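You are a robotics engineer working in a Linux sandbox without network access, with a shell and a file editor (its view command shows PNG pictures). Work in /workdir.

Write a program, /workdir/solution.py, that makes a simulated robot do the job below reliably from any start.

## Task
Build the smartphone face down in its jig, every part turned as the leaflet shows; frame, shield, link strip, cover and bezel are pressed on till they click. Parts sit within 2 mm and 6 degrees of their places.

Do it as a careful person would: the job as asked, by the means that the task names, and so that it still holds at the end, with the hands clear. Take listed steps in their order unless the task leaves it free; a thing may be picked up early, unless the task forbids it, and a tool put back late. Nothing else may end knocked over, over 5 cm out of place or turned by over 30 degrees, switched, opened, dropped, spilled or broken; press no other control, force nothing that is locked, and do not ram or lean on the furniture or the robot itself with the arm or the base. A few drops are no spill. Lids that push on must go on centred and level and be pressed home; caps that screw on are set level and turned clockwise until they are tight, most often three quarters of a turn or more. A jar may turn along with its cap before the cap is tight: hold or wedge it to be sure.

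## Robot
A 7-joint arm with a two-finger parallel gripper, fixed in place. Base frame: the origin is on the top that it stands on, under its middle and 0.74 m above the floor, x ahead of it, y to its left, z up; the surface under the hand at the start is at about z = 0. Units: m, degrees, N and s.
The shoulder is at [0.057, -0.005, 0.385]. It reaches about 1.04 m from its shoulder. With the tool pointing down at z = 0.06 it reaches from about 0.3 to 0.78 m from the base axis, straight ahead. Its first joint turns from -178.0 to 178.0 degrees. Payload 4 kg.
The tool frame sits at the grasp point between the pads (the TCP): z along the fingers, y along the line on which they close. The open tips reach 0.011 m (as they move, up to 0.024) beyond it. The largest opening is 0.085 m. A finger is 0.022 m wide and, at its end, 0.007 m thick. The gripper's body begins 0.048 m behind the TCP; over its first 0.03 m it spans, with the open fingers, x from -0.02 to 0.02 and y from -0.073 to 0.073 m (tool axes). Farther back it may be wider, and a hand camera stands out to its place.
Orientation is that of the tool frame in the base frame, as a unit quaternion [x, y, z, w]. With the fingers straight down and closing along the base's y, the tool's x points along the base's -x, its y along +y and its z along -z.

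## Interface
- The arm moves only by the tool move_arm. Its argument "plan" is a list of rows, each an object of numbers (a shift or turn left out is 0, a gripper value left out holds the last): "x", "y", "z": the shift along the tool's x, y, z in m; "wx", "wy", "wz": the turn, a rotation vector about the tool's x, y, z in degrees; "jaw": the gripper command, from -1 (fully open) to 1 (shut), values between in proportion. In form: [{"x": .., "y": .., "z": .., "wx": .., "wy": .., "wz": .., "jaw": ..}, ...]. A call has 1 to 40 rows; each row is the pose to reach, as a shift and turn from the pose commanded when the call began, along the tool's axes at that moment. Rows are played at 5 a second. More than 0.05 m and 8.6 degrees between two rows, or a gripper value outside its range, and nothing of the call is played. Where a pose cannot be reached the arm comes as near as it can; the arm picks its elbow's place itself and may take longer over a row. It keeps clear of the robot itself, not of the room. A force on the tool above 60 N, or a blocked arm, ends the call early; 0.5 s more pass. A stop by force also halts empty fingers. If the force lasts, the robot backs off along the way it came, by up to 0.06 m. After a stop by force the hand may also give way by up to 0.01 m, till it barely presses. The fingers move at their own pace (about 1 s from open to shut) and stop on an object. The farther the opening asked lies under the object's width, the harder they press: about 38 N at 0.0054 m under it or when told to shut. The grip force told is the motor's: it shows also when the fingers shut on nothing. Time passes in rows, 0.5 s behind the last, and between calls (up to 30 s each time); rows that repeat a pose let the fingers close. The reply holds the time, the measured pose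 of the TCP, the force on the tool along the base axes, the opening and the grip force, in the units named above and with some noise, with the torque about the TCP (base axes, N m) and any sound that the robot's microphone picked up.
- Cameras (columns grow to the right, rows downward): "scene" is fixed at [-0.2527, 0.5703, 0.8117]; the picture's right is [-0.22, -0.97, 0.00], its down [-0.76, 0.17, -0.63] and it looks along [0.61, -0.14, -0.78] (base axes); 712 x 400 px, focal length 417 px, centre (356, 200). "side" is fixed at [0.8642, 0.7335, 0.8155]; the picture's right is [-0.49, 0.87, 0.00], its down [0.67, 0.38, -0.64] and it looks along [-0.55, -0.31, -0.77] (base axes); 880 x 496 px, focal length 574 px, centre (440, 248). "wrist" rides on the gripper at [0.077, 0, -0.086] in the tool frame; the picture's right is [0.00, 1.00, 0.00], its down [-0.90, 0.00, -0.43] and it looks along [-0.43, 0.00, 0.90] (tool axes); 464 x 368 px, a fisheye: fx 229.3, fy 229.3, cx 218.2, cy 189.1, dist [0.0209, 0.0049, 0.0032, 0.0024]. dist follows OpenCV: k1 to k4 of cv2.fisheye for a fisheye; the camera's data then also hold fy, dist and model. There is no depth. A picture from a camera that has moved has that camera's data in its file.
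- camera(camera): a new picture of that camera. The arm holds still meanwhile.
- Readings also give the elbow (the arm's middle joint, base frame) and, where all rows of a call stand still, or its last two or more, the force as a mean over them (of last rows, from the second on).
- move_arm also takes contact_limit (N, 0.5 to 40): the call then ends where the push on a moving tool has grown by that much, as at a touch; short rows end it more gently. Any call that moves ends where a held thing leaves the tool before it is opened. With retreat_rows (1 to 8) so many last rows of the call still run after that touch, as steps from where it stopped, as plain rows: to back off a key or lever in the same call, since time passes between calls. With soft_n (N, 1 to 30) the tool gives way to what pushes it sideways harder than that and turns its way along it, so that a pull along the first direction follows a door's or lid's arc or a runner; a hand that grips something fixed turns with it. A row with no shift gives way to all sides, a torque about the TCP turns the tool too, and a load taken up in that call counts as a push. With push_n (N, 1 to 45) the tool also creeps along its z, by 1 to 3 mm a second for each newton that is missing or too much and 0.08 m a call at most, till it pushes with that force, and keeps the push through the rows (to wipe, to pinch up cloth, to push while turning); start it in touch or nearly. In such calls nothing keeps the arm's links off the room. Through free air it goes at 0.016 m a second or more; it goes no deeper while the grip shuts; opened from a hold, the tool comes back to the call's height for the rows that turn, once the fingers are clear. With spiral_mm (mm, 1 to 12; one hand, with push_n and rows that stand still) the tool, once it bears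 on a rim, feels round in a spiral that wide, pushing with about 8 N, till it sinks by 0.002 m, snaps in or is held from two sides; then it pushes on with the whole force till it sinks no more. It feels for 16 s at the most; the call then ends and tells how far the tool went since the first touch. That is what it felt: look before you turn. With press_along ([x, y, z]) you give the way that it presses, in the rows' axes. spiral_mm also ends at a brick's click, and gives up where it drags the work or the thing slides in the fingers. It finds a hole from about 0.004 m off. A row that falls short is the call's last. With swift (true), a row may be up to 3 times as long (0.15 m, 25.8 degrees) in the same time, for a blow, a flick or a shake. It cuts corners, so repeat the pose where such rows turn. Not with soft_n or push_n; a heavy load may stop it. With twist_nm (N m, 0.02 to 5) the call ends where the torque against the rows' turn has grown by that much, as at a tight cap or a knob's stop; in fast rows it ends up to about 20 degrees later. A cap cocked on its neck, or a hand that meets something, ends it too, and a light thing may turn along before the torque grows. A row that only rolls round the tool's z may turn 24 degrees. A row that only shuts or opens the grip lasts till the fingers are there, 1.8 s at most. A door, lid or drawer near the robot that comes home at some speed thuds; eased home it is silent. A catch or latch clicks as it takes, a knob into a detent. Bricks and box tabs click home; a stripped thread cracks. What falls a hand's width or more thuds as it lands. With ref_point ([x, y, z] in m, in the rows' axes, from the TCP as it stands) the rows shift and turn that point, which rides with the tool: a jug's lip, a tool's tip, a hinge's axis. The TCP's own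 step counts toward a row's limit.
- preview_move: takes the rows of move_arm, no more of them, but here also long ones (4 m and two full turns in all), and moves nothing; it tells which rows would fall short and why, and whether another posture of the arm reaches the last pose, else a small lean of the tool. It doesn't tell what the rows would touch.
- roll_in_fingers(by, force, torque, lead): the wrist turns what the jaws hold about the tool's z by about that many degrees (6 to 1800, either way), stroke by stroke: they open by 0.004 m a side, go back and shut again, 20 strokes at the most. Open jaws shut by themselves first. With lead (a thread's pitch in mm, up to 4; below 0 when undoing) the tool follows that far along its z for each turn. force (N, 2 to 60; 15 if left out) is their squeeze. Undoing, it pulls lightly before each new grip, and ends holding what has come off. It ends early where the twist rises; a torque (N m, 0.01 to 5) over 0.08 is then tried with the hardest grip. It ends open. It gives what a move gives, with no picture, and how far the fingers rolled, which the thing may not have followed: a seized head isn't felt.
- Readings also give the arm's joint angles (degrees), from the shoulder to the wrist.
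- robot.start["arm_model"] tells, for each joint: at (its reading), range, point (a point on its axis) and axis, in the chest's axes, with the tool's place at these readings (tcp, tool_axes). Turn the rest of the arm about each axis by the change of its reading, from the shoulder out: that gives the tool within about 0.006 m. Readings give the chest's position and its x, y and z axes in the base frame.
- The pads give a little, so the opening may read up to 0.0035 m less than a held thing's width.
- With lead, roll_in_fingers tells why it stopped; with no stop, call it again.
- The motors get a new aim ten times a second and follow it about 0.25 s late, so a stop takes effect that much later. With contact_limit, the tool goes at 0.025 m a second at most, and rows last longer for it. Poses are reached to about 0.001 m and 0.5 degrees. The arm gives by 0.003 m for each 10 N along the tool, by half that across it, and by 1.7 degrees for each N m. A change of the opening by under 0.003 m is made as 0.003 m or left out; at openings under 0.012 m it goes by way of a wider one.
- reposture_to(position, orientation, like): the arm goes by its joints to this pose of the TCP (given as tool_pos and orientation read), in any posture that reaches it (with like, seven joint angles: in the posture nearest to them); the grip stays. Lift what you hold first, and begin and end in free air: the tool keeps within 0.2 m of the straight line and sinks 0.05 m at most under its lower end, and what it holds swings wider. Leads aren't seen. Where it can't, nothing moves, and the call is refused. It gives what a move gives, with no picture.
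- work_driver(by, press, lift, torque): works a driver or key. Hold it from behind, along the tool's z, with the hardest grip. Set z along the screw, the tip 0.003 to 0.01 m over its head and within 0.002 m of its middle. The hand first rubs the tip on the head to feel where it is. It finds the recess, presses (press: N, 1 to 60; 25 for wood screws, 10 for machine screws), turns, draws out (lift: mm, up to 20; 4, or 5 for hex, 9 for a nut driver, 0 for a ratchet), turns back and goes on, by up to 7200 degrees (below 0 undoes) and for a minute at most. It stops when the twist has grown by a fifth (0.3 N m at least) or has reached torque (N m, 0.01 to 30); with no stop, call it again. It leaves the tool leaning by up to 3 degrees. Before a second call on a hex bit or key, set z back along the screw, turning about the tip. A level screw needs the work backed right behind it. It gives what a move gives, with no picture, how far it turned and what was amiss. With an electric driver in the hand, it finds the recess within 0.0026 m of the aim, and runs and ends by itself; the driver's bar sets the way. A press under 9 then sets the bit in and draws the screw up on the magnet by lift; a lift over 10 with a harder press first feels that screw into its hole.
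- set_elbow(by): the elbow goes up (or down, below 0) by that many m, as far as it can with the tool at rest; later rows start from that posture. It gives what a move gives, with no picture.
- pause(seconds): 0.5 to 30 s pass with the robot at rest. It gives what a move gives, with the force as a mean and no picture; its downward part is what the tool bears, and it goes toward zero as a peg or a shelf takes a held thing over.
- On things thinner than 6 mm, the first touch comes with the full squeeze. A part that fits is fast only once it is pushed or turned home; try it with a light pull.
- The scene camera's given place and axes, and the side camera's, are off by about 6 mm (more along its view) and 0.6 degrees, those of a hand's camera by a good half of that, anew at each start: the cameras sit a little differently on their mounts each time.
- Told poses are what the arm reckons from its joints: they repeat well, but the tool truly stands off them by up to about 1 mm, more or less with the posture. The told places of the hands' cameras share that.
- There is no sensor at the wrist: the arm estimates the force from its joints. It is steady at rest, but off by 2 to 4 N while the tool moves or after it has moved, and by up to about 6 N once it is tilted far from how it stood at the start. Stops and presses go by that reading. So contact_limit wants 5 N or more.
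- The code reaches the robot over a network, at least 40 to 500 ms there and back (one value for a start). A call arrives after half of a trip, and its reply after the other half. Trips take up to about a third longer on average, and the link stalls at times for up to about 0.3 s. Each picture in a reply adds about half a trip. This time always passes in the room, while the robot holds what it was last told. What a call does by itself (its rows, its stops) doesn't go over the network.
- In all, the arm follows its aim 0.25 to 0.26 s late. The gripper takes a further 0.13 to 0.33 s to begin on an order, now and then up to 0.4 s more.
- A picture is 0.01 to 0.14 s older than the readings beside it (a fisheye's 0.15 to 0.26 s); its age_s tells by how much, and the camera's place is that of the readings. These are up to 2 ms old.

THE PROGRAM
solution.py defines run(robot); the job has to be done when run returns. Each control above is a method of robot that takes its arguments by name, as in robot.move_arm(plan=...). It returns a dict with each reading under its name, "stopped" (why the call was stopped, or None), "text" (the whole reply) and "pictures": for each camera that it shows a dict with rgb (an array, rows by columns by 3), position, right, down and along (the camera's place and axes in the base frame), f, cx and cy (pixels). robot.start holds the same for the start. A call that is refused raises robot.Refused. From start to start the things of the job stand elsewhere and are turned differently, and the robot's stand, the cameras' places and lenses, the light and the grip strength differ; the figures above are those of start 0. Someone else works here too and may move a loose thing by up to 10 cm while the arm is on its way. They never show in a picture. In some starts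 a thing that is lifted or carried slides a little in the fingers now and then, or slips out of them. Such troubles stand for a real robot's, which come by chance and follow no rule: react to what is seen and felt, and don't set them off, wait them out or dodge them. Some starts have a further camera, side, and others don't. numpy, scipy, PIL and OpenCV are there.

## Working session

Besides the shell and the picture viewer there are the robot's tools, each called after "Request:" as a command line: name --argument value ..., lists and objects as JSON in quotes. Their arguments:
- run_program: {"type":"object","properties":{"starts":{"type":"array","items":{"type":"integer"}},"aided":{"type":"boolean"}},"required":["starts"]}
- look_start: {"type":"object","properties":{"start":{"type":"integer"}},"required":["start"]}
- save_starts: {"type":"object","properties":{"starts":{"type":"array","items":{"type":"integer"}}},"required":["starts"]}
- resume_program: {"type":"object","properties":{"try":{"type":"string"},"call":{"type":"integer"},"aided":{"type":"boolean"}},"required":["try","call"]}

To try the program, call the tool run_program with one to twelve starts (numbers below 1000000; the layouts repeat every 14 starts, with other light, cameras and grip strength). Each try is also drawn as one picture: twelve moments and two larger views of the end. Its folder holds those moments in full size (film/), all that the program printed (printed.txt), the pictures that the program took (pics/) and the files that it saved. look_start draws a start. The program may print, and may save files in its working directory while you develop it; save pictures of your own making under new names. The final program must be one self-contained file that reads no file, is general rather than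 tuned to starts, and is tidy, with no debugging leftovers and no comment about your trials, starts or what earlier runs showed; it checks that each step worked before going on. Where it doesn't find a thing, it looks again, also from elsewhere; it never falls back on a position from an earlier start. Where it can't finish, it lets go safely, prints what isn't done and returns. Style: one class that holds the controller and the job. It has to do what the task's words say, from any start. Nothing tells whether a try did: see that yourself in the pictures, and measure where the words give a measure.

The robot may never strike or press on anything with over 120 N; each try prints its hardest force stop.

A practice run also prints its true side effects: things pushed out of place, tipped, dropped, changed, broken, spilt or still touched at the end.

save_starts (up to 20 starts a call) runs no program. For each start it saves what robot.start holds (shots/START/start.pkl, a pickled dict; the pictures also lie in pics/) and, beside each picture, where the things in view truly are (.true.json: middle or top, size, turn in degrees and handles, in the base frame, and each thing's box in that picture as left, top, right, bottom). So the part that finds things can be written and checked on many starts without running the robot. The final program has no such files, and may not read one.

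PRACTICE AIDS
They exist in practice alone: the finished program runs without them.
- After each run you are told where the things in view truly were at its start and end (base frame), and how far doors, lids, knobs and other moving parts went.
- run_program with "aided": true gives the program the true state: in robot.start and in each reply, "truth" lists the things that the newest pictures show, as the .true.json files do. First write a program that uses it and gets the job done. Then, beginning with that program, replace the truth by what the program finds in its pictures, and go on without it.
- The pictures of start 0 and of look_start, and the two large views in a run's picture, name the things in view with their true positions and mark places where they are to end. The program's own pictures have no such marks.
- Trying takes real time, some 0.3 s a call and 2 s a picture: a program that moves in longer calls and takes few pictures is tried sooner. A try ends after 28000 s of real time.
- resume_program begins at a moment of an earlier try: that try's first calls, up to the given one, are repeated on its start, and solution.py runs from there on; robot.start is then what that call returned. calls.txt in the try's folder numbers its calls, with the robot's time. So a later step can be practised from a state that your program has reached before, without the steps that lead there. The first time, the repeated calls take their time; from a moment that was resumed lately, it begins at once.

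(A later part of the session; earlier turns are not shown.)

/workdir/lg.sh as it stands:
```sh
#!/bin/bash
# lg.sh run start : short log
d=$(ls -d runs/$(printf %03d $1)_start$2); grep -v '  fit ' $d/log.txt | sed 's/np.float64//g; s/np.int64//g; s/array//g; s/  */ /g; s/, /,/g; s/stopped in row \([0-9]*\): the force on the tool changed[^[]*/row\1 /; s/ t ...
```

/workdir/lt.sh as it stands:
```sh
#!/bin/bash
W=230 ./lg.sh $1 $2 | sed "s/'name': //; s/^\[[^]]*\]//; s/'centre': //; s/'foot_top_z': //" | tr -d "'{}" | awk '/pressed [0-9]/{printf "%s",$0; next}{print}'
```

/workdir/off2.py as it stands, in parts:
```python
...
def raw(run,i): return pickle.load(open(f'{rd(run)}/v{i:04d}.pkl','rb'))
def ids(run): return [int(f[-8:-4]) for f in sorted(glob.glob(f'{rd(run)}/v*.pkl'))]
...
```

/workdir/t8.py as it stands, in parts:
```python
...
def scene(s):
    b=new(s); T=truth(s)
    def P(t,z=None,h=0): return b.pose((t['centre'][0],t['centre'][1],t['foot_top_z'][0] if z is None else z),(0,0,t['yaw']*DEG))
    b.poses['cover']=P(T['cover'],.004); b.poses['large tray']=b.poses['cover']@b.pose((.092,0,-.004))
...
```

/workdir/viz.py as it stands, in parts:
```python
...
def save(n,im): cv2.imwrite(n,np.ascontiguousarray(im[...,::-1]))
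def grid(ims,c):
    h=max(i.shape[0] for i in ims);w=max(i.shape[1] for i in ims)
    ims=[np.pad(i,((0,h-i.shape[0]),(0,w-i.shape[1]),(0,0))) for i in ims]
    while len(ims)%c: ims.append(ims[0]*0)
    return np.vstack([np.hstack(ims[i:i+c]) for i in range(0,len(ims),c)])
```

```bash
cd /workdir && W=260 ./lg.sh 34 0 | grep -v -E 'last look|at grip|above|  grip|\] down|! move_arm row|carry ' | sed "s/'name': //; s/'centre': //; s/'foot_top_z'/z/; s/'//g" | sed -n '/===== shield/,$p' | cut -c1-200
```

```text
[143] ===== shield cpu 29
[156] RATING shield 0.95 [31.57,314.05,10.2] [-0.2,-0.0,0.0] 
[157] TRUE {copper shield,[0.032,0.313,0.012],yaw: 180.0,tilt: 0,z: [0.011,0.014]}
[339] PLAN shield [31.47,314.07,10.76] [179.7,-0.0,-0.0] hold [-0.0,-17.07,20.07] [-90.0,60.0,-0.0] cost 5.0722 width 0.0185 bite 0.0032
[350] closed [-0.09,0.18,-0.12] [-0.3,0.0,-0.1] 0.0183 21.2 [-0.05 -2.44 -1.27]
[356] grip [-0.48,2.2,-3.54] [-0.2,0.0,8.0] 0.46 9
[359] set down shield [484.73,340.79,20.83] [4.2,0.1,-90.0] 36.6
[370] RATING shield 0.55 [484.05,354.16,11.16] [93.9,7.4,-2.9] 
[371] TRUE {copper shield,[0.484,0.353,0.012],yaw: 4.0,tilt: 180,z: [0.011,0.014]}
[371] PLAN shield [484.3,354.29,12.16] [94.3,7.4,-2.8] hold [-2.14,17.07,21.2] [79.7,59.5,-11.9] cost 9.0779 width 0.0185 bite 0.0010
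[377] TROUBLE the shield is no longer where it was
[377] ===== motor cpu 44
[389] RATING motor 0.87 [58.98,438.04,11.08] [-0.1,0.0,0.0] 
[390] TRUE {vibration motor,[0.06,0.437,0.014],yaw: 180.0,tilt: 0,z: [0.011,0.017]}
[390] no tumble
[397] RATING motor 0.87 [59.17,438.13,10.37] [179.9,-0.0,0.0] 
[398] TRUE {vibration motor,[0.06,0.437,0.014],yaw: 180.0,tilt: 0,z: [0.011,0.017]}
[398] no tumble
[398] RIGHT IT
[406] RATING motor 0.88 [59.02,438.12,10.95] [-0.3,0.0,-0.0] 
[407] TRUE {vibration motor,[0.06,0.437,0.014],yaw: 180.0,tilt: 0,z: [0.011,0.017]}
[416] RATING motor 0.86 [59.04,438.14,10.72] [-0.4,0.0,-0.0] 
[416] PLAN motor [59.03,438.15,10.76] [179.6,-0.0,-0.0] hold [0.0,0.0,25.77] [180.0,0.0,0.0] cost 1.0730 width 0.0148 bite 0.0020
[424] closed [-0.16,-0.44,-0.07] [-0.0,-0.0,0.2] 0.0151 24.3 [0.98 0.82 0.53]
[429] grip [-0.18,-0.41,0.0] [0.0,1.8,-0.0] 0.78 1
[432] grip [0.67,-0.18,-0.02] [0.1,-0.7,-0.0] 0.67 1
[454] RATING motor 0.74 [320.58,406.97,25.14] [-179.4,-0.0,-0.0] 
[454] MISFIT motor [-0.06,0.26,0.16] [0.9,-1.1,-0.3] rise 0.33
[454] ===== bezel cpu 66
[462] RATING bezel 0.56 [179.24,389.86,10.95] [0.0,0.0,0.0] 
[463] TRUE {camera bezel,[0.179,0.389,0.013],yaw: 180.0,tilt: 0,z: [0.011,0.015]}
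[477] PLAN bezel [179.28,389.84,10.77] [180.0,-0.0,-0.0] hold [7.48,-0.0,24.69] [180.0,-30.0,0.0] cost 3.2938 width 0.0141 bite 0.0040
[486] closed [0.16,0.25,0.66] [0.3,-0.1,-0.1] 0.0145 21.4 [ 1.52 -0.71 -2.49]
[493] grip [-0.21,-0.32,-0.14] [0.7,-0.2,0.0] 0.48 9
[496] set down bezel [191.3,328.12,26.29] [-29.7,-89.5,-150.4] 37.1
[509] RATING bezel 0.71 [193.71,330.52,9.98] [-178.0,0.1,-4.6] [2.1,-0.0,15.05] [0.0,-90.0,0.0]
[510] TRUE {camera bezel,[0.194,0.327,0.026],yaw: 1.0,tilt: 90,z: [0.011,0.041]}
[564] PLAN bezel [193.34,330.42,11.2] [-177.9,0.1,-4.6] hold [1.41,-0.0,50.31] [180.0,-10.0,0.0] cost 1.7206 width 0.0141 bite 0.0033
[571] closed [-0.03,-0.16,-0.08] [0.1,0.1,0.1] 0.0145 19.8 [ 1.66 1.01 -0.16]
[573] refused reposture_to was refused: it found no way there; nothing moved [0.38004638635384347,0.22731396826947628,0.09601510241985207] [ 57. 50. 0. 110. 43. 43. 79.]
[573] refused reposture_to was refused: it found no way there; nothing moved [0.38004638635384347,0.22731396826947628,0.09601510241985207] [ 45. 52. -17. 109. 56. 53. 68.]
[573] refused reposture_to was refused: it found no way there; nothing moved [0.38004638635384347,0.22731396826947628,0.09601510241985207] [ 69. 51. 17. 110. 26. 37. 95.]
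[574] refused reposture_to was refused: it found no way there; nothing moved [0.2248645152096385,0.3275298654087346,0.18222811617155177] [ 38. 56. 0. 89. -31. 84. 159.]
[574] refused reposture_to was refused: it found no way there; nothing moved [0.4939888996577182,0.3309749564255279,0.15068289688949765] [ 57. 47. 0. 108. 80. 37. 50.]
[574] refused reposture_to was refused: it found no way there; nothing moved [0.4939888996577182,0.3309749564255279,0.15068289688949765] [ 45. 49. -17. 108. 87. 49. 48.]
[574] refused reposture_to was refused: it found no way there; nothing moved [0.4939888996577182,0.3309749564255279,0.15068289688949765] [ 69. 48. 17. 109. 70. 26. 55.]
[574] TROUBLE the arm finds no way there
[575] refused reposture_to was refused: it found no way there; nothing moved [0.19203247841971713,0.32789483392580077,0.09815278150815403] [ 76. 39. 0. 128. 43. 14. 62.]
[575] refused reposture_to was refused: it found no way there; nothing moved [0.19203247841971713,0.32789483392580077,0.09815278150815403] [ 64. 41. -17. 127. 64. 23. 41.]
[575] refused reposture_to was refused: it found no way there; nothing moved [0.19203247841971713,0.32789483392580077,0.09815278150815403] [ 89. 40. 17. 128. -7. 11. 111.]
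[576] refused reposture_to was refused: it found no way there; nothing moved [0.19203247841971713,0.32789483392580077,0.20815278150815403] [ 76. 23. 0. 123. 18. 33. 88.]
[576] refused reposture_to was refused: it found no way there; nothing moved [0.19203247841971713,0.32789483392580077,0.20815278150815403] [ 63. 24. -17. 123. 29. 36. 77.]
[576] refused reposture_to was refused: it found no way there; nothing moved [0.19203247841971713,0.32789483392580077,0.20815278150815403] [ 90. 23. 17. 124. 6. 32. 101.]
[577] refused reposture_to was refused: it found no way there; nothing moved [0.19341071621928713,0.32648557097458997,0.09815302444021154] [ 64. 38. 0. 134. -106. 4. -48.]
[577] refused reposture_to was refused: it found no way there; nothing moved [0.19341071621928713,0.32648557097458997,0.09815302444021154] [ 51. 40. -17. 133. 100. 7. 106.]
[577] refused reposture_to was refused: it found no way there; nothing moved [0.19341071621928713,0.32648557097458997,0.09815302444021154] [ 77. 39. 17. 134. -95. 15. -60.]
[578] refused reposture_to was refused: it found no way there; nothing moved [0.19341071621928713,0.32648557097458997,0.20815302444021155] [ 64. 19. 0. 129. -11. 23. -145.]
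[578] refused reposture_to was refused: it found no way there; nothing moved [0.19341071621928713,0.32648557097458997,0.20815302444021155] [ 50. 21. -17. 129. 5. 22. -161.]
[578] refused reposture_to was refused: it found no way there; nothing moved [0.19341071621928713,0.32648557097458997,0.20815302444021155] [ 78. 20. 17. 130. -25. 25. -130.]
[579] refused reposture_to was refused: it found no way there; nothing moved [0.19481997916719201,0.3278638087747932,0.0981529369684108] [ 60. 41. 0. 120. -21. 25. -41.]
[579] refused reposture_to was refused: it found no way there; nothing moved [0.19481997916719201,0.3278638087747932,0.0981529369684108] [ 48. 43. -17. 120. 7. 24. -68.]
[579] refused reposture_to was refused: it found no way there; nothing moved [0.19481997916719201,0.3278638087747932,0.0981529369684108] [ 72. 42. 17. 121. -42. 31. -21.]
[580] refused reposture_to was refused: it found no way there; nothing moved [0.19481997916719201,0.3278638087747932,0.2081529369684108] [ 60. 26. 0. 116. -13. 43. -51.]
[580] refused reposture_to was refused: it found no way there; nothing moved [0.19481997916719201,0.3278638087747932,0.2081529369684108] [ 47. 28. -17. 116. -1. 42. -62.]
[580] refused reposture_to was refused: it found no way there; nothing moved [0.19481997916719201,0.3278638087747932,0.2081529369684108] [ 73. 27. 17. 117. -23. 46. -40.]
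[581] refused reposture_to was refused: it found no way there; nothing moved [0.19344174136762202,0.32927307172600406,0.09815307314879722] [ 71. 43. 0. 115. 6. 32. 13.]
[581] refused reposture_to was refused: it found no way there; nothing moved [0.19344174136762202,0.32927307172600406,0.09815307314879722] [ 59. 45. -17. 114. 27. 35. -6.]
[581] refused reposture_to was refused: it found no way there; nothing moved [0.19344174136762202,0.32927307172600406,0.09815307314879722] [ 83. 43. 17. 115. -15. 33. 34.]
[582] refused reposture_to was refused: it found no way there; nothing moved [0.19344174136762202,0.32927307172600406,0.20815307314879722] [ 71. 29. 0. 111. 4. 50. 16.]
[582] refused reposture_to was refused: it found no way there; nothing moved [0.19344174136762202,0.32927307172600406,0.20815307314879722] [ 58. 30. -17. 111. 14. 51. 5.]
[582] refused reposture_to was refused: it found no way there; nothing moved [0.19344174136762202,0.32927307172600406,0.20815307314879722] [ 83. 29. 17. 112. -6. 50. 26.]
[582] refused reposture_to was refused: it found no way there; nothing moved [0.17772342652048242,0.3900579341837841,0.09815278150815403] [ 80. 42. 0. 117. 27. 22. 73.]
[582] refused reposture_to was refused: it found no way there; nothing moved [0.17772342652048242,0.3900579341837841,0.09815278150815403] [ 68. 44. -17. 116. 50. 29. 53.]
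[582] refused reposture_to was refused: it found no way there; nothing moved [0.17772342652048242,0.3900579341837841,0.09815278150815403] [ 93. 43. 17. 117. -5. 20. 104.]
[583] refused reposture_to was refused: it found no way there; nothing moved [0.17772342652048242,0.3900579341837841,0.20815278150815403] [ 80. 28. 0. 113. 16. 39. 87.]
[583] refused reposture_to was refused: it found no way there; nothing moved [0.17772342652048242,0.3900579341837841,0.20815278150815403] [ 68. 29. -17. 112. 28. 42. 75.]
[583] refused reposture_to was refused: it found no way there; nothing moved [0.17772342652048242,0.3900579341837841,0.20815278150815403] [ 93. 28. 17. 113. 3. 38. 99.]
[583] refused reposture_to was refused: it found no way there; nothing moved [0.17910166432005242,0.3886486712325733,0.09815302444021153] [ 70. 40. 0. 124. -28. 7. -133.]
[583] refused reposture_to was refused: it found no way there; nothing moved [0.17910166432005242,0.3886486712325733,0.09815302444021153] [ 58. 42. -17. 124. 54. 10. 147.]
[583] refused reposture_to was refused: it found no way there; nothing moved [0.17910166432005242,0.3886486712325733,0.09815302444021153] [ 83. 41. 17. 125. -68. 15. -95.]
[584] refused reposture_to was refused: it found no way there; nothing moved [0.17910166432005242,0.3886486712325733,0.20815302444021153] [ 70. 24. 0. 120. -7. 26. -155.]
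[584] refused reposture_to was refused: it found no way there; nothing moved [0.17910166432005242,0.3886486712325733,0.20815302444021153] [ 57. 26. -17. 120. 10. 27. -171.]
[584] refused reposture_to was refused: it found no way there; nothing moved [0.17910166432005242,0.3886486712325733,0.20815302444021153] [ 83. 24. 17. 121. -23. 28. -140.]
[584] refused reposture_to was refused: it found no way there; nothing moved [0.1805109272679573,0.39002690903277654,0.0981529369684108] [ 66. 44. 0. 111. -18. 31. -50.]
[584] refused reposture_to was refused: it found no way there; nothing moved [0.30681892645922293,0.4454451910120558,0.13211456308881533] [ 69. 41. 0. 119. 107. 14. -76.]
[584] refused reposture_to was refused: it found no way there; nothing moved [0.30681892645922293,0.4454451910120558,0.13211456308881533] [ 57. 43. -17. 119. 102. 25. -68.]
[584] refused reposture_to was refused: it found no way there; nothing moved [0.30681892645922293,0.4454451910120558,0.13211456308881533] [ 81. 42. 17. 120. -36. -4. 63.]
[585] refused reposture_to was refused: it found no way there; nothing moved [0.1805109272679573,0.39002690903277654,0.2081529369684108] [ 66. 31. 0. 107. -12. 47. -57.]
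[585] refused reposture_to was refused: it found no way there; nothing moved [0.1805109272679573,0.39002690903277654,0.2081529369684108] [ 54. 32. -17. 107. -0. 46. -69.]
[585] refused reposture_to was refused: it found no way there; nothing moved [0.1805109272679573,0.39002690903277654,0.2081529369684108] [ 78. 31. 17. 108. -24. 49. -47.]
[585] refused reposture_to was refused: it found no way there; nothing moved [0.1791326894683873,0.3914361719839874,0.09815307314879722] [ 75. 46. 0. 104. 4. 40. 11.]
[585] refused reposture_to was refused: it found no way there; nothing moved [0.1791326894683873,0.3914361719839874,0.09815307314879722] [ 64. 48. -17. 103. 23. 42. -5.]
[585] refused reposture_to was refused: it found no way there; nothing moved [0.1791326894683873,0.3914361719839874,0.09815307314879722] [ 86. 47. 17. 104. -15. 41. 29.]
[586] refused reposture_to was refused: it found no way there; nothing moved [0.1791326894683873,0.3914361719839874,0.20815307314879722] [ 75. 34. 0. 100. 3. 55. 13.]
[586] refused reposture_to was refused: it found no way there; nothing moved [0.1791326894683873,0.3914361719839874,0.20815307314879722] [ 63. 36. -17. 100. 14. 57. 2.]
[586] refused reposture_to was refused: it found no way there; nothing moved [0.1791326894683873,0.3914361719839874,0.20815307314879722] [ 86. 35. 17. 101. -8. 56. 23.]
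[587] refused reposture_to was refused: it found no way there; nothing moved [0.028886762997182385,0.31570978357162927,0.09815278150815404] [105. 39. 0. 129. 35. 17. 41.]
[587] refused reposture_to was refused: it found no way there; nothing moved [0.028886762997182385,0.31570978357162927,0.09815278150815404] [ 92. 41. -17. 129. 57. 25. 19.]
[587] refused reposture_to was refused: it found no way there; nothing moved [0.028886762997182385,0.31570978357162927,0.09815278150815404] [117. 40. 17. 130. -5. 14. 81.]
[588] refused reposture_to was refused: it found no way there; nothing moved [0.028886762997182385,0.31570978357162927,0.20815278150815403] [105. 22. 0. 125. 16. 37. 61.]
[588] refused reposture_to was refused: it found no way there; nothing moved [0.028886762997182385,0.31570978357162927,0.20815278150815403] [ 91. 23. -17. 125. 26. 39. 51.]
[588] refused reposture_to was refused: it found no way there; nothing moved [0.028886762997182385,0.31570978357162927,0.20815278150815403] [118. 22. 17. 126. 6. 36. 73.]
[589] refused reposture_to was refused: it found no way there; nothing moved [0.030265000796752376,0.31430052062041847,0.09815302444021153] [ 84. 39. -17. 141. 127. 15. 47.]
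[589] refused reposture_to was refused: it found no way there; nothing moved [0.030265000796752376,0.31430052062041847,0.09815302444021153] [ 109. 38. 17. 142. -134. 13. -54.]
[590] refused reposture_to was refused: it found no way there; nothing moved [0.13451192461134237,0.289426985954087,0.09869732442796153] [ 83. 38. 0. 134. 40. 11. 105.]
[590] refused reposture_to was refused: it found no way there; nothing moved [0.13451192461134237,0.289426985954087,0.09869732442796153] [ 70. 40. -17. 134. 65. 20. 80.]
[590] refused reposture_to was refused: it found no way there; nothing moved [0.13451192461134237,0.289426985954087,0.09869732442796153] [ 95. 38. 17. 135. -22. 9. 167.]
[591] refused reposture_to was refused: it found no way there; nothing moved [0.030265000796752376,0.31430052062041847,0.20815302444021153] [ 96. 16. 0. 136. 4. 19. 170.]
[591] refused reposture_to was refused: it found no way there; nothing moved [0.030265000796752376,0.31430052062041847,0.20815302444021153] [ 82. 17. -17. 136. 19. 20. 153.]
[591] refused reposture_to was refused: it found no way there; nothing moved [0.030265000796752376,0.31430052062041847,0.20815302444021153] [ 68. 19. -34. 135. 35. 23. 137.]
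[592] refused reposture_to was refused: it found no way there; nothing moved [0.031674263744657274,0.3156787584206217,0.09815293696841082] [ 85. 39. 0. 132. -44. 14. -43.]
[592] refused reposture_to was refused: it found no way there; nothing moved [0.031674263744657274,0.3156787584206217,0.09815293696841082] [ 73. 40. -17. 131. 7. 10. -93.]
[592] refused reposture_to was refused: it found no way there; nothing moved [0.031674263744657274,0.3156787584206217,0.09815293696841082] [ 98. 39. 17. 132. -64. 23. -23.]
[593] refused reposture_to was refused: it found no way there; nothing moved [0.031674263744657274,0.3156787584206217,0.2081529369684108] [ 85. 21. 0. 127. -18. 34. -71.]
[593] refused reposture_to was refused: it found no way there; nothing moved [0.031674263744657274,0.3156787584206217,0.2081529369684108] [ 72. 22. -17. 127. -7. 33. -83.]
[593] refused reposture_to was refused: it found no way there; nothing moved [0.031674263744657274,0.3156787584206217,0.2081529369684108] [ 99. 21. 17. 128. -27. 37. -61.]
[594] refused reposture_to was refused: it found no way there; nothing moved [0.030296025945087287,0.31708802137183256,0.0981530731487972] [ 94. 41. 0. 121. -2. 28. -3.]
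[594] refused reposture_to was refused: it found no way there; nothing moved [0.030296025945087287,0.31708802137183256,0.0981530731487972] [ 82. 43. -17. 121. 22. 30. -26.]
[594] refused reposture_to was refused: it found no way there; nothing moved [0.030296025945087287,0.31708802137183256,0.0981530731487972] [107. 42. 17. 122. -24. 30. 19.]
[595] refused reposture_to was refused: it found no way there; nothing moved [0.030296025945087287,0.31708802137183256,0.20815307314879722] [ 94. 26. 0. 117. -1. 47. -4.]
[595] refused reposture_to was refused: it found no way there; nothing moved [0.030296025945087287,0.31708802137183256,0.20815307314879722] [ 82. 27. -17. 117. 9. 47. -15.]
[595] refused reposture_to was refused: it found no way there; nothing moved [0.030296025945087287,0.31708802137183256,0.20815307314879722] [107. 26. 17. 118. -10. 48. 6.]
[595] refused reposture_to was refused: it found no way there; nothing moved [0.05826506699258786,0.43939048231017436,0.09815278150815404] [ 97. 45. 0. 107. 20. 30. 65.]
[595] refused reposture_to was refused: it found no way there; nothing moved [0.05826506699258786,0.43939048231017436,0.09815278150815404] [ 86. 47. -17. 107. 40. 36. 47.]
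[595] refused reposture_to was refused: it found no way there; nothing moved [0.05826506699258786,0.43939048231017436,0.09815278150815404] [109. 46. 17. 108. -5. 29. 87.]
[596] refused reposture_to was refused: it found no way there; nothing moved [0.05826506699258786,0.43939048231017436,0.20815278150815403] [ 97. 32. 0. 104. 14. 46. 73.]
[596] refused reposture_to was refused: it found no way there; nothing moved [0.05826506699258786,0.43939048231017436,0.20815278150815403] [ 85. 34. -17. 103. 26. 49. 61.]
[596] refused reposture_to was refused: it found no way there; nothing moved [0.05826506699258786,0.43939048231017436,0.20815278150815403] [109. 33. 17. 104. 1. 45. 85.]
[596] refused reposture_to was refused: it found no way there; nothing moved [0.05964330479215785,0.43798121935896356,0.09815302444021153] [ 78. 43. -17. 118. 52. 15. 130.]
[596] refused reposture_to was refused: it found no way there; nothing moved [0.05964330479215785,0.43798121935896356,0.09815302444021153] [ 102. 42. 17. 119. -50. 15. -132.]
[596] refused reposture_to was refused: it found no way there; nothing moved [0.1625458165387832,0.4128051758744292,0.09814248224439867] [ 81. 41. 0. 123. 59. 8. 95.]
[596] refused reposture_to was refused: it found no way there; nothing moved [0.1625458165387832,0.4128051758744292,0.09814248224439867] [ 68. 43. -17. 123. 79. 18. 76.]
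[596] refused reposture_to was refused: it found no way there; nothing moved [0.1625458165387832,0.4128051758744292,0.09814248224439867] [ 93. 42. 17. 124. -51. 6. -158.]
[597] refused reposture_to was refused: it found no way there; nothing moved [0.05964330479215785,0.43798121935896356,0.20815302444021153] [ 77. 28. -17. 114. 17. 30. 163.]
[597] refused reposture_to was refused: it found no way there; nothing moved [0.05964330479215785,0.43798121935896356,0.20815302444021153] [ 103. 27. 17. 115. -16. 29. -165.]
[597] refused reposture_to was refused: it found no way there; nothing moved [0.05964330479215785,0.43798121935896356,0.20815302444021153] [ 65. 32. -34. 114. 34. 33. 147.]
[597] refused reposture_to was refused: it found no way there; nothing moved [0.06105256774006275,0.4393594571591668,0.09815293696841082] [ 83. 45. 0. 108. -20. 30. -66.]
[601] grip [-1.05,-0.22,-0.01] [0.2,0.5,0.1] 0.77 1
[604] set down bezel [59.31,439.45,11.48] [-0.6,-0.2,-0.0] 36.6
[607] ===== silver camera cpu 79
[615] RATING silver camera 1.0 [109.06,437.79,10.57] [-0.2,0.0,0.0] 
[616] TRUE {silver camera,[0.109,0.437,0.015],yaw: 180.0,tilt: 0,z: [0.011,0.018]}
[640] PLAN silver camera [109.11,437.79,10.76] [179.9,-0.0,-0.0] hold [18.28,0.0,20.82] [0.0,60.0,0.0] cost 6.8358 width 0.0146 bite 0.0051
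[651] closed [-0.22,-0.11,0.17] [0.1,0.0,-0.1] 0.0145 19.1 [ 2.15 -1.29 -1.06]
[658] grip [-0.59,0.31,-0.03] [0.1,-2.2,0.0] 0.48 9
[661] set down silver camera [190.49,327.54,17.97] [8.5,-89.7,170.9] 36.7
[673] RATING silver camera 0.46 [188.58,330.02,11.31] [178.7,-18.5,-0.0] [2.7,-0.0,7.25] [0.0,-90.0,0.0]
[674] TRUE {silver camera,[0.194,0.329,0.018],yaw: -180.0,tilt: 90,z: [0.011,0.026]}
[722] PLAN silver camera [188.57,330.13,11.71] [178.8,-18.5,-0.0] hold [4.41,-0.0,34.7] [180.0,-10.0,0.0] cost 2.9958 width 0.0146 bite 0.0033
[730] closed [0.16,-0.05,-0.37] [-0.0,-0.1,0.0] 0.0145 19.3 [ 0.82 0.67 -1.48]
[737] grip [7.53,-0.07,-0.33] [0.1,-10.1,0.0] 0.49 9
[740] set down silver camera [187.23,330.25,22.66] [179.8,-65.2,0.4] 36.8
[744] RIGHT IT
[754] RATING silver camera 0.78 [204.7,330.91,9.83] [0.3,-0.0,0.0] [-0.0,-0.0,7.2] [180.0,0.0,180.0]
[755] TRUE {silver camera,[0.205,0.33,0.015],yaw: 0.0,tilt: 180,z: [0.011,0.018]}
[839] PLAN silver camera [204.28,330.9,10.76] [0.2,-0.0,0.0] hold [18.28,0.0,22.62] [0.0,60.0,0.0] cost 6.8525 width 0.0146 bite 0.0051
[849] closed [0.04,0.11,-0.58] [0.2,0.1,-0.1] 0.0145 19.8 [-1.54 2.68 0.87]
[856] grip [-4.69,-0.47,3.39] [0.1,10.1,0.0] 0.36 9
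[859] set down silver camera [193.43,326.79,17.3] [108.2,-89.9,161.7] 36.7
[873] RATING silver camera 0.69 [193.66,327.73,10.41] [-89.8,-0.0,0.0] [-2.7,-0.0,7.25] [0.0,90.0,0.0]
[874] TRUE {silver camera,[0.194,0.326,0.018],yaw: 89.0,tilt: 90,z: [0.011,0.026]}
[916] PLAN silver camera [193.66,327.84,10.76] [-89.9,-0.0,0.0] hold [3.0,-0.0,33.47] [180.0,0.0,0.0] cost 0.7879 width 0.0146 bite 0.0030
[925] closed [0.22,0.26,-0.67] [0.1,-0.2,-0.0] 0.0145 19.8 [-0.51 0.19 -0.39]
[932] grip [-0.57,-0.14,-0.01] [0.1,1.8,0.0] 0.42 9
[935] set down silver camera [193.46,324.04,13.46] [-89.5,-59.9,-0.2] 37.3
[951] RATING silver camera 0.93 [193.36,331.54,10.75] [0.7,-0.0,0.0] 
[952] TRUE {silver camera,[0.194,0.331,0.015],yaw: 91.0,tilt: 0,z: [0.011,0.018]}
[962] RATING silver camera 0.94 [193.38,331.49,10.23] [1.0,-0.0,0.0] 
[964] PLAN silver camera [193.53,331.49,10.75] [-178.9,0.0,-0.0] hold [0.0,0.0,25.77] [0.0,0.0,0.0] cost 1.4318 width 0.0146 bite 0.0016
[973] closed [0.01,-0.12,0.53] [-0.4,0.1,-0.0] 0.0148 19.9 [-0.46 0.31 -1.12]
[978] grip [0.45,-0.5,-0.03] [0.2,-0.5,-0.0] 0.7 1
[981] grip [-0.14,0.19,-0.05] [0.0,0.4,0.0] 0.67 1
[1001] RATING silver camera 0.87 [321.19,304.05,25.09] [-179.7,0.0,-0.0] 
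[1001] MISFIT silver camera [-0.08,-0.32,-0.41] [1.0,2.7,-1.6] rise 0.13
```

```bash
cd /workdir && W=260 ./lg.sh 34 12 | grep -v -E 'last look|at grip|above|  grip|\] down|! move_arm row|carry |closed' | sed "s/'name': //; s/'centre': //; s/'foot_top_z'/z/; s/'//g; s/cost .* bite/bite/" | sed -n '/===== louds/,$p' | cut -c1-150 | head -120
```

```text
[140] ===== loudspeaker cpu 27
[149] RATING loudspeaker 0.86 [250.61,323.96,10.68] [178.4,0.0,-0.0] 
[150] TRUE {black loudspeaker,[0.251,0.324,0.014],yaw: 178.0,tilt: 0,z: [0.011,0.017]}
[182] PLAN loudspeaker [250.62,324.07,11.06] [178.5,0.0,-0.0] hold [-18.43,0.0,21.12] [180.0,60.0,0.0] bite 0.0051
[198] grip [-0.37,0.16,-0.02] [-0.0,-0.7,0.0] 0.66 1
[201] set down loudspeaker [631.73,308.14,20.08] [-130.8,89.8,51.8] 36.4
[211] RATING loudspeaker 0.74 [628.08,309.61,10.61] [178.4,-0.0,-0.0] [-2.85,-0.0,7.4] [0.0,90.0,0.0]
[212] TRUE {black loudspeaker,[0.629,0.31,0.018],yaw: 178.0,tilt: 90,z: [0.011,0.026]}
[212] PLAN loudspeaker [628.06,309.74,11.06] [178.4,-0.0,-0.0] hold [-4.41,0.0,35.0] [0.0,-10.0,0.0] bite 0.0033
[227] grip [1.1,0.1,-0.01] [-0.1,-3.5,0.0] 0.93 1
[230] set down loudspeaker [728.98,305.69,15.76] [179.2,64.9,0.5] 35.6
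[234] RIGHT IT
[243] RATING loudspeaker 0.91 [717.03,307.02,11.16] [178.4,-0.0,-0.0] [-0.0,-0.0,5.7] [180.0,0.0,180.0]
[244] TRUE {black loudspeaker,[0.718,0.307,0.014],yaw: -2.0,tilt: 180,z: [0.011,0.017]}
[244] PLAN loudspeaker [717.0,307.03,11.06] [178.5,-0.0,-0.0] hold [18.43,0.0,22.27] [0.0,60.0,0.0] bite 0.0039
[250] TROUBLE the loudspeaker is no longer where it was
[250] ===== charging board cpu 44
[259] RATING charging board 0.51 [196.77,325.8,10.9] [178.2,0.0,-0.0] 
[260] TRUE {blue charging board,[0.197,0.326,0.013],yaw: 178.0,tilt: 0,z: [0.011,0.016]}
[348] PLAN charging board [196.77,325.74,11.06] [178.3,0.0,-0.0] hold [-17.3,0.0,20.11] [180.0,60.0,0.0] bite 0.0050
[364] grip [-0.36,-0.21,-0.01] [0.4,0.3,-0.0] 0.6 1
[367] set down charging board [632.91,307.84,21.06] [-155.9,89.8,25.7] 37.3
[377] RATING charging board 0.34 [630.47,307.38,9.74] [178.1,0.0,0.0] [-1.5,-0.0,10.05] [0.0,90.0,0.0]
[389] RATING charging board 0.03 [775.47,225.02,29.66] [-0.4,-7.5,1.6] [-0.0,-0.0,4.7] [180.0,0.0,180.0]
[395] RATING charging board 0.12 [634.67,307.23,23.55] [62.5,-51.2,-33.5] [-0.0,-0.0,4.7] [180.0,0.0,180.0]
[401] RATING charging board 0.04 [799.3,223.83,24.46] [-2.7,0.0,0.0] [-0.0,-0.0,4.7] [180.0,0.0,180.0]
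[414] refused reposture_to was refused: it found no way there; nothing moved [0.04981431764742247,0.3459583570958151,0.18196799140062148] [ 91. 26. 0.
[423] RATING charging board 0.21 [626.82,308.85,11.19] [178.6,-11.7,-2.4] [-1.5,-0.0,10.05] [0.0,90.0,0.0]
[430] RATING charging board 0.08 [321.88,285.66,10.11] [88.9,5.0,-2.1] [-0.0,-0.0,4.7] [180.0,0.0,180.0]
[437] RATING charging board 0.16 [863.27,379.1,12.82] [90.8,39.1,16.8] [-0.0,-0.0,4.7] [180.0,0.0,180.0]
[451] refused reposture_to was refused: it found no way there; nothing moved [0.05009823418598499,0.24595876013963172,0.18196799140062148] [ 92. 18. 0
[475] RATING charging board 0.12 [634.82,309.21,24.69] [47.9,-49.1,-30.6] [-0.0,-0.0,4.7] [180.0,0.0,180.0]
[482] RATING charging board 0.07 [316.15,333.09,13.85] [-96.8,-23.5,-6.8] 
[489] RATING charging board 0.04 [594.43,457.59,9.91] [-72.4,-19.5,19.6] 
[503] refused reposture_to was refused: it found no way there; nothing moved [0.0502617269761778,0.2857645998377596,0.18196799140062148] [ 92. 21. 0. 
[527] RATING charging board 0.11 [863.09,379.2,14.07] [88.0,43.4,18.4] [-0.0,-0.0,4.7] [180.0,0.0,180.0]
[536] RATING charging board 0.13 [102.59,386.33,5.68] [88.7,1.3,-4.1] [-0.0,-0.0,4.7] [180.0,0.0,180.0]
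[542] RATING charging board 0.12 [627.41,309.08,11.46] [178.4,-10.4,-2.8] [-1.5,-0.0,10.05] [0.0,90.0,0.0]
[542] TROUBLE the charging board is nowhere to be seen
[542] ===== earpiece cpu 108
[549] RATING earpiece 0.98 [350.41,382.88,10.38] [178.2,-0.0,0.0] 
[550] TRUE {white earpiece,[0.351,0.383,0.014],yaw: 178.0,tilt: 0,z: [0.011,0.017]}
[558] PLAN earpiece [350.63,382.87,11.06] [178.1,-0.0,0.0] hold [-15.65,0.0,23.8] [180.0,50.0,0.0] bite 0.0047
[574] grip [3.12,0.24,0.03] [-0.1,-0.4,0.0] 0.56 1
[577] set down earpiece [333.93,270.42,20.14] [44.5,89.8,-44.0] 37.0
[590] RATING earpiece 0.74 [333.76,273.51,11.05] [88.7,-0.0,-0.0] [-3.0,-0.0,10.35] [0.0,90.0,0.0]
[591] TRUE {white earpiece,[0.335,0.273,0.021],yaw: 89.0,tilt: 90,z: [0.011,0.032]}
[597] PLAN earpiece [333.75,273.38,11.06] [88.6,-0.0,-0.0] hold [-4.41,0.0,40.9] [0.0,-10.0,0.0] bite 0.0033
[613] grip [-8.14,0.43,-0.36] [0.1,9.9,0.0] 0.51 9
[616] set down earpiece [333.18,268.26,15.91] [88.4,64.8,-0.0] 36.3
[620] RIGHT IT
[628] RATING earpiece 0.92 [333.53,280.26,10.47] [88.5,-0.0,-0.0] [-0.0,-0.0,6.0] [180.0,0.0,180.0]
[629] TRUE {white earpiece,[0.334,0.28,0.014],yaw: -92.0,tilt: 180,z: [0.011,0.017]}
[641] PLAN earpiece [333.54,280.02,11.07] [88.5,-0.0,-0.0] hold [15.65,0.0,24.57] [0.0,50.0,0.0] bite 0.0040
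[653] refused reposture_to was refused: it found no way there; nothing moved [0.3124254023480972,0.27476938484709185,0.07415426543987544] [ 79. 56. 0.
[653] refused reposture_to was refused: it found no way there; nothing moved [0.3124254023480972,0.27476938484709185,0.07415426543987544] [ 66. 58. -1
[653] refused reposture_to was refused: it found no way there; nothing moved [0.3124254023480972,0.27476938484709185,0.07415426543987544] [ 92. 57. 17
[654] refused reposture_to was refused: it found no way there; nothing moved [0.3124254023480972,0.27476938484709185,0.18415426543987545] [ 79. 34. 0.
[654] refused reposture_to was refused: it found no way there; nothing moved [0.3124254023480972,0.27476938484709185,0.18415426543987545] [ 66. 36. -1
[654] refused reposture_to was refused: it found no way there; nothing moved [0.3124254023480972,0.27476938484709185,0.18415426543987545] [ 92. 35. 17
[654] TROUBLE the arm finds no way there
[655] refused reposture_to was refused: it found no way there; nothing moved [0.3177160511055333,0.2746221477680011,0.07209765874774823] [ 86. 64. 0. 
[655] refused reposture_to was refused: it found no way there; nothing moved [0.3177160511055333,0.2746221477680011,0.07209765874774823] [ 72. 66. -17
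[655] refused reposture_to was refused: it found no way there; nothing moved [0.3177160511055333,0.2746221477680011,0.07209765874774823] [ 99. 65. 17.
[656] refused reposture_to was refused: it found no way there; nothing moved [0.34918731109315143,0.2737462305039366,0.07209972931540179] [ 27. 71. 0.
[656] refused reposture_to was refused: it found no way there; nothing moved [0.34918731109315143,0.2737462305039366,0.07209972931540179] [ 18. 73. -1
[656] refused reposture_to was refused: it found no way there; nothing moved [0.34918731109315143,0.2737462305039366,0.07209972931540179] [ 11. 77. -3
[657] refused reposture_to was refused: it found no way there; nothing moved [0.34918731109315143,0.2737462305039366,0.1820997293154018] [ 27. 60. 0. 
[657] refused reposture_to was refused: it found no way there; nothing moved [0.34918731109315143,0.2737462305039366,0.1820997293154018] [ 18. 61. -17
[657] refused reposture_to was refused: it found no way there; nothing moved [0.34918731109315143,0.2737462305039366,0.1820997293154018] [ 36. 60. 17.
[660] grip [0.31,0.7,-0.01] [0.4,0.4,0.0] 0.98 1
[663] set down earpiece [333.52,274.34,11.16] [88.4,0.0,-0.2] 36.7
[666] ===== gold camera cpu 137
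[674] RATING gold camera 0.48 [300.57,384.23,10.31] [179.0,-0.0,0.0] 
[675] TRUE {gold camera,[0.301,0.384,0.014],yaw: 178.0,tilt: 0,z: [0.011,0.018]}
[675] no tumble
[681] RATING gold camera 0.47 [300.53,384.43,9.82] [-2.1,0.0,-0.0] 
[682] TRUE {gold camera,[0.301,0.384,0.014],yaw: 178.0,tilt: 0,z: [0.011,0.018]}
[682] no tumble
[682] RIGHT IT
[689] RATING gold camera 0.47 [300.54,384.14,8.77] [178.3,-0.0,0.0] [-0.0,-0.0,7.0] [180.0,0.0,180.0]
[690] TRUE {gold camera,[0.301,0.384,0.014],yaw: 178.0,tilt: 0,z: [0.011,0.018]}
[704] PLAN gold camera [300.54,384.14,8.77] [178.3,-0.0,0.0] hold [0.0,0.0,25.99] [-90.0,0.0,0.0] bite 0.0030
[718] grip [0.41,-0.24,0.01] [0.1,0.0,-1.4] 0.7 1
[721] set down gold camera [249.58,321.37,10.28] [178.3,0.0,0.2] 37.2
[732] RATING gold camera 0.6 [249.49,321.34,8.5] [177.8,0.0,-0.0] [-0.0,-0.0,7.0] [180.0,0.0,180.0]
[733] TRUE {gold camera,[0.25,0.321,0.014],yaw: 179.0,tilt: 0,z: [0.011,0.018]}
[803] PLAN gold camera [249.49,321.34,8.5] [177.8,0.0,-0.0] hold [0.0,0.0,26.86] [-90.0,0.0,0.0] bite 0.0021
[816] grip [0.49,-0.34,-0.02] [0.2,0.0,0.7] 0.68 1
[819] set down gold camera [300.88,385.33,10.28] [178.2,-0.1,0.0] 37.6
[829] RATING gold camera 0.53 [300.49,385.13,8.31] [177.0,-0.0,-0.0] [-0.0,-0.0,7.0] [180.0,0.0,180.0]
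[830] TRUE {gold camera,[0.301,0.385,0.014],yaw: 178.0,tilt: 0,z: [0.011,0.018]}
[844] PLAN gold camera [300.49,385.13,8.31] [177.0,-0.0,-0.0] hold [0.0,0.0,25.99] [-90.0,0.0,0.0] bite 0.0030
[858] grip [0.51,-0.79,0.0] [0.4,0.0,-2.1] 0.96 1
[861] set down gold camera [249.38,320.91,10.0] [178.3,0.2,0.0] 36.4
[872] RATING gold camera 0.58 [249.0,320.26,8.66] [177.6,0.0,-0.0] [-0.0,-0.0,7.0] [180.0,0.0,180.0]
[873] TRUE {gold camera,[0.25,0.32,0.014],yaw: 178.0,tilt: 0,z: [0.011,0.018]}
[943] PLAN gold camera [249.0,320.26,8.66] [177.6,0.0,-0.0] hold [0.0,0.0,26.69] [-90.0,0.0,0.0] bite 0.0023
[957] grip [0.25,-0.02,0.0] [0.2,0.0,0.1] 0.63 1
[960] set down gold camera [250.1,324.4,10.17] [178.0,0.1,0.1] 36.6
[971] RATING gold camera 0.49 [249.8,324.41,9.06] [-2.5,-0.0,0.0] [-0.0,-0.0,7.0] [180.0,0.0,180.0]
[972] TRUE {gold camera,[0.25,0.325,0.014],yaw: 178.0,tilt: 0,z: [0.011,0.018]}
[1062] PLAN gold camera [249.8,324.41,9.06] [-2.5,-0.0,0.0] hold [0.0,0.0,25.99] [90.0,0.0,0.0] bite 0.0030
[1076] grip [-0.77,0.72,0.39] [0.2,0.0,-11.4] 0.49 9
[1079] set down gold camera [300.55,384.85,10.54] [-2.1,0.1,0.1] 37.5
[1090] RATING gold camera 0.5 [300.3,383.14,8.81] [-2.1,-0.0,0.0] [-0.0,-0.0,7.0] [180.0,0.0,180.0]
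[1108] PLAN gold camera [300.3,383.14,8.81] [-2.1,-0.0,0.0] hold [0.0,0.0,25.99] [90.0,0.0,0.0] bite 0.0030
[1122] grip [-0.54,0.31,-0.01] [0.3,-0.0,0.7] 0.69 1
[1125] set down gold camera [249.26,320.93,10.39] [-1.7,-0.0,-0.3] 36.4
[1136] RATING gold camera 0.61 [249.14,321.24,8.31] [-2.5,-0.0,0.0] [-0.0,-0.0,7.0] [180.0,0.0,180.0]
[1226] PLAN gold camera [249.14,321.24,8.31] [-2.5,-0.0,0.0] hold [0.0,0.0,27.04] [90.0,0.0,0.0] bite 0.0020
[1239] grip [-0.37,0.23,-0.01] [0.3,-0.0,0.5] 0.7 1
[1242] set down gold camera [299.64,385.2,10.2] [-2.0,0.2,0.1] 36.3
[1252] RATING gold camera 0.54 [299.68,384.7,9.06] [-1.4,-0.0,0.0] [-0.0,-0.0,7.0] [180.0,0.0,180.0]
[1270] PLAN gold camera [299.68,384.7,9.06] [-1.4,-0.0,0.0] hold [0.0,0.0,25.99] [90.0,0.0,0.0] bite 0.0030
[1284] grip [-0.74,-0.17,-0.01] [0.0,0.0,1.9] 0.87 1
[1287] set down gold camera [299.08,381.56,9.57] [-1.4,-0.1,0.1] 38.0
[1297] RATING gold camera 0.48 [299.23,382.14,10.49] [-1.5,0.0,-0.0] 
[1297] PLAN gold camera [299.21,381.92,11.07] [178.3,-0.0,0.0] hold [0.0,0.0,25.79] [-90.0,0.0,0.0] bite 0.0014
[1311] grip [0.66,0.6,-0.03] [0.2,-0.0,0.5] 0.6 1
```

```bash
cd /workdir && grep -E '^(570|571|572|573|574|598|599|600) ' runs/034_start0/trace.txt | cut -c1-230; echo; grep -E '^(65[0-9]) ' runs/034_start12/trace.txt | cut -c1-230; grep -n -m3 -A3 'reposture' runs/034_start0/calls.txt | cut -c1-200 | head; python3 - <<'E'
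from t7 import *
ims=[]
for run,i in (((34,12),250),((34,0),377),((34,0),370),((34,12),377),((34,12),689),((34,0),509)):
    I=[k for k in ids(run) if k<=i][-1]; print(run,I)
    o=raw(run,I); im=o['picture']['rgb']; ims.append(cv2.resize(im[60:330,80:360],None,fx=2,fy=2,interpolation=cv2.INTER_CUBIC))
save('tmp/a.png',grid(ims,3))
E
```

```text
570 519.1 move_arm 7 {'contact_limit': 7} [191.2, 326.0, 61.3] [2.6, -10.1, 4.6] w 0.022 0.1 F [1.68, 1.05, -0.28] q [68.9, 46.2, -8.4, 132.5, 112.9, 15.3, -4.1] None []
571 520.3 move_arm 1 {} [191.2, 326.0, 61.4] [2.6, -10.1, 4.6] w 0.0145 19.8 F [1.66, 1.01, -0.16] q [68.9, 46.2, -8.4, 132.6, 112.9, 15.3, -4.1] None []
572 521.5 move_arm 3 {} [191.5, 326.0, 69.3] [2.6, -10.1, 4.6] w 0.0145 19.5 F [1.2, 1.9, -1.6] q [70.5, 44.5, -6.2, 132.7, 110.1, 13.3, -1.4] None []
573 522.7 move_arm 3 {} [190.6, 326.0, 98.7] [2.6, -10.0, 4.7] w 0.0145 19.7 F [-0.2, 1.5, 0.2] q [90.1, 39.7, 20.2, 133.5, 102.4, -4.7, 5.1] None []
574 526.0 move_arm 5 {} [191.2, 326.3, 210.8] [2.7, -10.4, 4.7] w 0.0145 19.5 F [0.3, 0.6, -1.3] q [129.3, 42.8, 82.1, 129.9, 123.1, -46.1, -8.7] None []
598 555.1 reposture_to 0 {} [238.0, 492.0, 134.1] [-78.3, 18.1, 21.9] w 0.0145 19.0 F [0.7, 0.3, -0.3] q [75.0, 41.5, -3.5, 117.6, 106.5, 15.7, -82.7] None []
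599 562.2 reposture_to 0 {} [61.2, 439.6, 97.7] [179.2, -9.9, -0.2] w 0.0145 19.1 F [0.4, 0.0, -2.0] q [82.8, 45.0, 0.0, 107.7, -19.9, 29.8, -66.1] None []
600 563.3 pause 0 {'seconds': 0.5} [61.4, 439.8, 97.9] [179.2, -9.9, -0.2] w 0.0145 18.9 F [0.48, 0.14, -2.0] q [82.8, 45.0, -0.1, 107.7, -19.8, 29.8, -66.1] None []

650 962.0 move_arm 4 {} [333.2, 295.9, 35.1] [88.6, 50.1, 0.2] w 0.0231 0.0 F [-3.67, 1.23, -0.24] q [63.8, 76.6, 3.3, 65.6, 17.0, 84.5, -162.1] None []
651 963.4 move_arm 1 {} [333.3, 295.8, 35.1] [88.5, 50.1, 0.1] w 0.0143 11.4 F [-3.29, 1.24, -0.09] q [63.7, 76.6, 3.4, 65.6, 17.0, 84.5, -162.1] None []
652 964.7 move_arm 3 {} [332.9, 295.9, 43.7] [88.5, 50.1, 0.1] w 0.0143 11.8 F [-4.0, 1.6, 0.1] q [63.8, 75.5, 3.4, 66.3, 17.0, 84.8, -161.9] None []
653 966.0 move_arm 3 {} [333.5, 295.9, 72.6] [88.7, 50.0, 0.3] w 0.0143 11.7 F [-4.3, 0.8, 0.3] q [63.3, 72.2, 2.6, 67.9, 17.8, 86.5, -161.9] None []
654 968.5 move_arm 5 {} [333.0, 295.4, 184.9] [88.7, 50.0, 0.3] w 0.0143 12.3 F [-3.7, 2.0, 0.7] q [63.4, 60.5, 2.5, 71.1, 18.3, 94.6, -159.1] None []
656 971.2 move_arm 1 {} [333.1, 295.4, 184.4] [88.5, 50.1, 0.1] w 0.0143 11.7 F [-3.69, 1.76, 0.74] q [63.4, 60.5, 2.6, 71.0, 18.3, 94.7, -159.1] None []
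657 973.0 move_arm 1 {} [333.1, 295.4, 184.4] [88.5, 50.1, 0.1] w 0.0143 11.5 F [-3.74, 1.75, 0.7] q [63.4, 60.5, 2.6, 71.0, 18.3, 94.7, -159.1] None []
658 975.2 reposture_to 0 {} [333.6, 290.0, 71.6] [88.7, 50.2, 0.3] w 0.0143 11.9 F [-4.2, 2.4, 0.4] q [63.1, 72.1, 2.5, 69.0, 18.0, 85.8, -162.1] None []
659 976.4 pause 0 {'seconds': 0.5} [333.6, 290.4, 72.1] [88.6, 50.1, 0.3] w 0.0143 12.2 F [-4.01, 2.2, 0.52] q [63.1, 71.9, 2.5, 69.2, 18.1, 85.7, -162.1] None []
6:6 8.6 s reposture_to
7-7 9.7 s pause
8-8 9.8 s camera
9:9 12.2 s reposture_to
10-10 13.3 s pause
11-11 13.4 s camera
12:12 15.2 s reposture_to
13-13 16.2 s pause
14-14 16.4 s camera
15-15 21.3 s reposture_to
(34, 12) 250
(34, 0) 377
(34, 0) 370
(34, 12) 377
(34, 12) 689
(34, 0) 509
```

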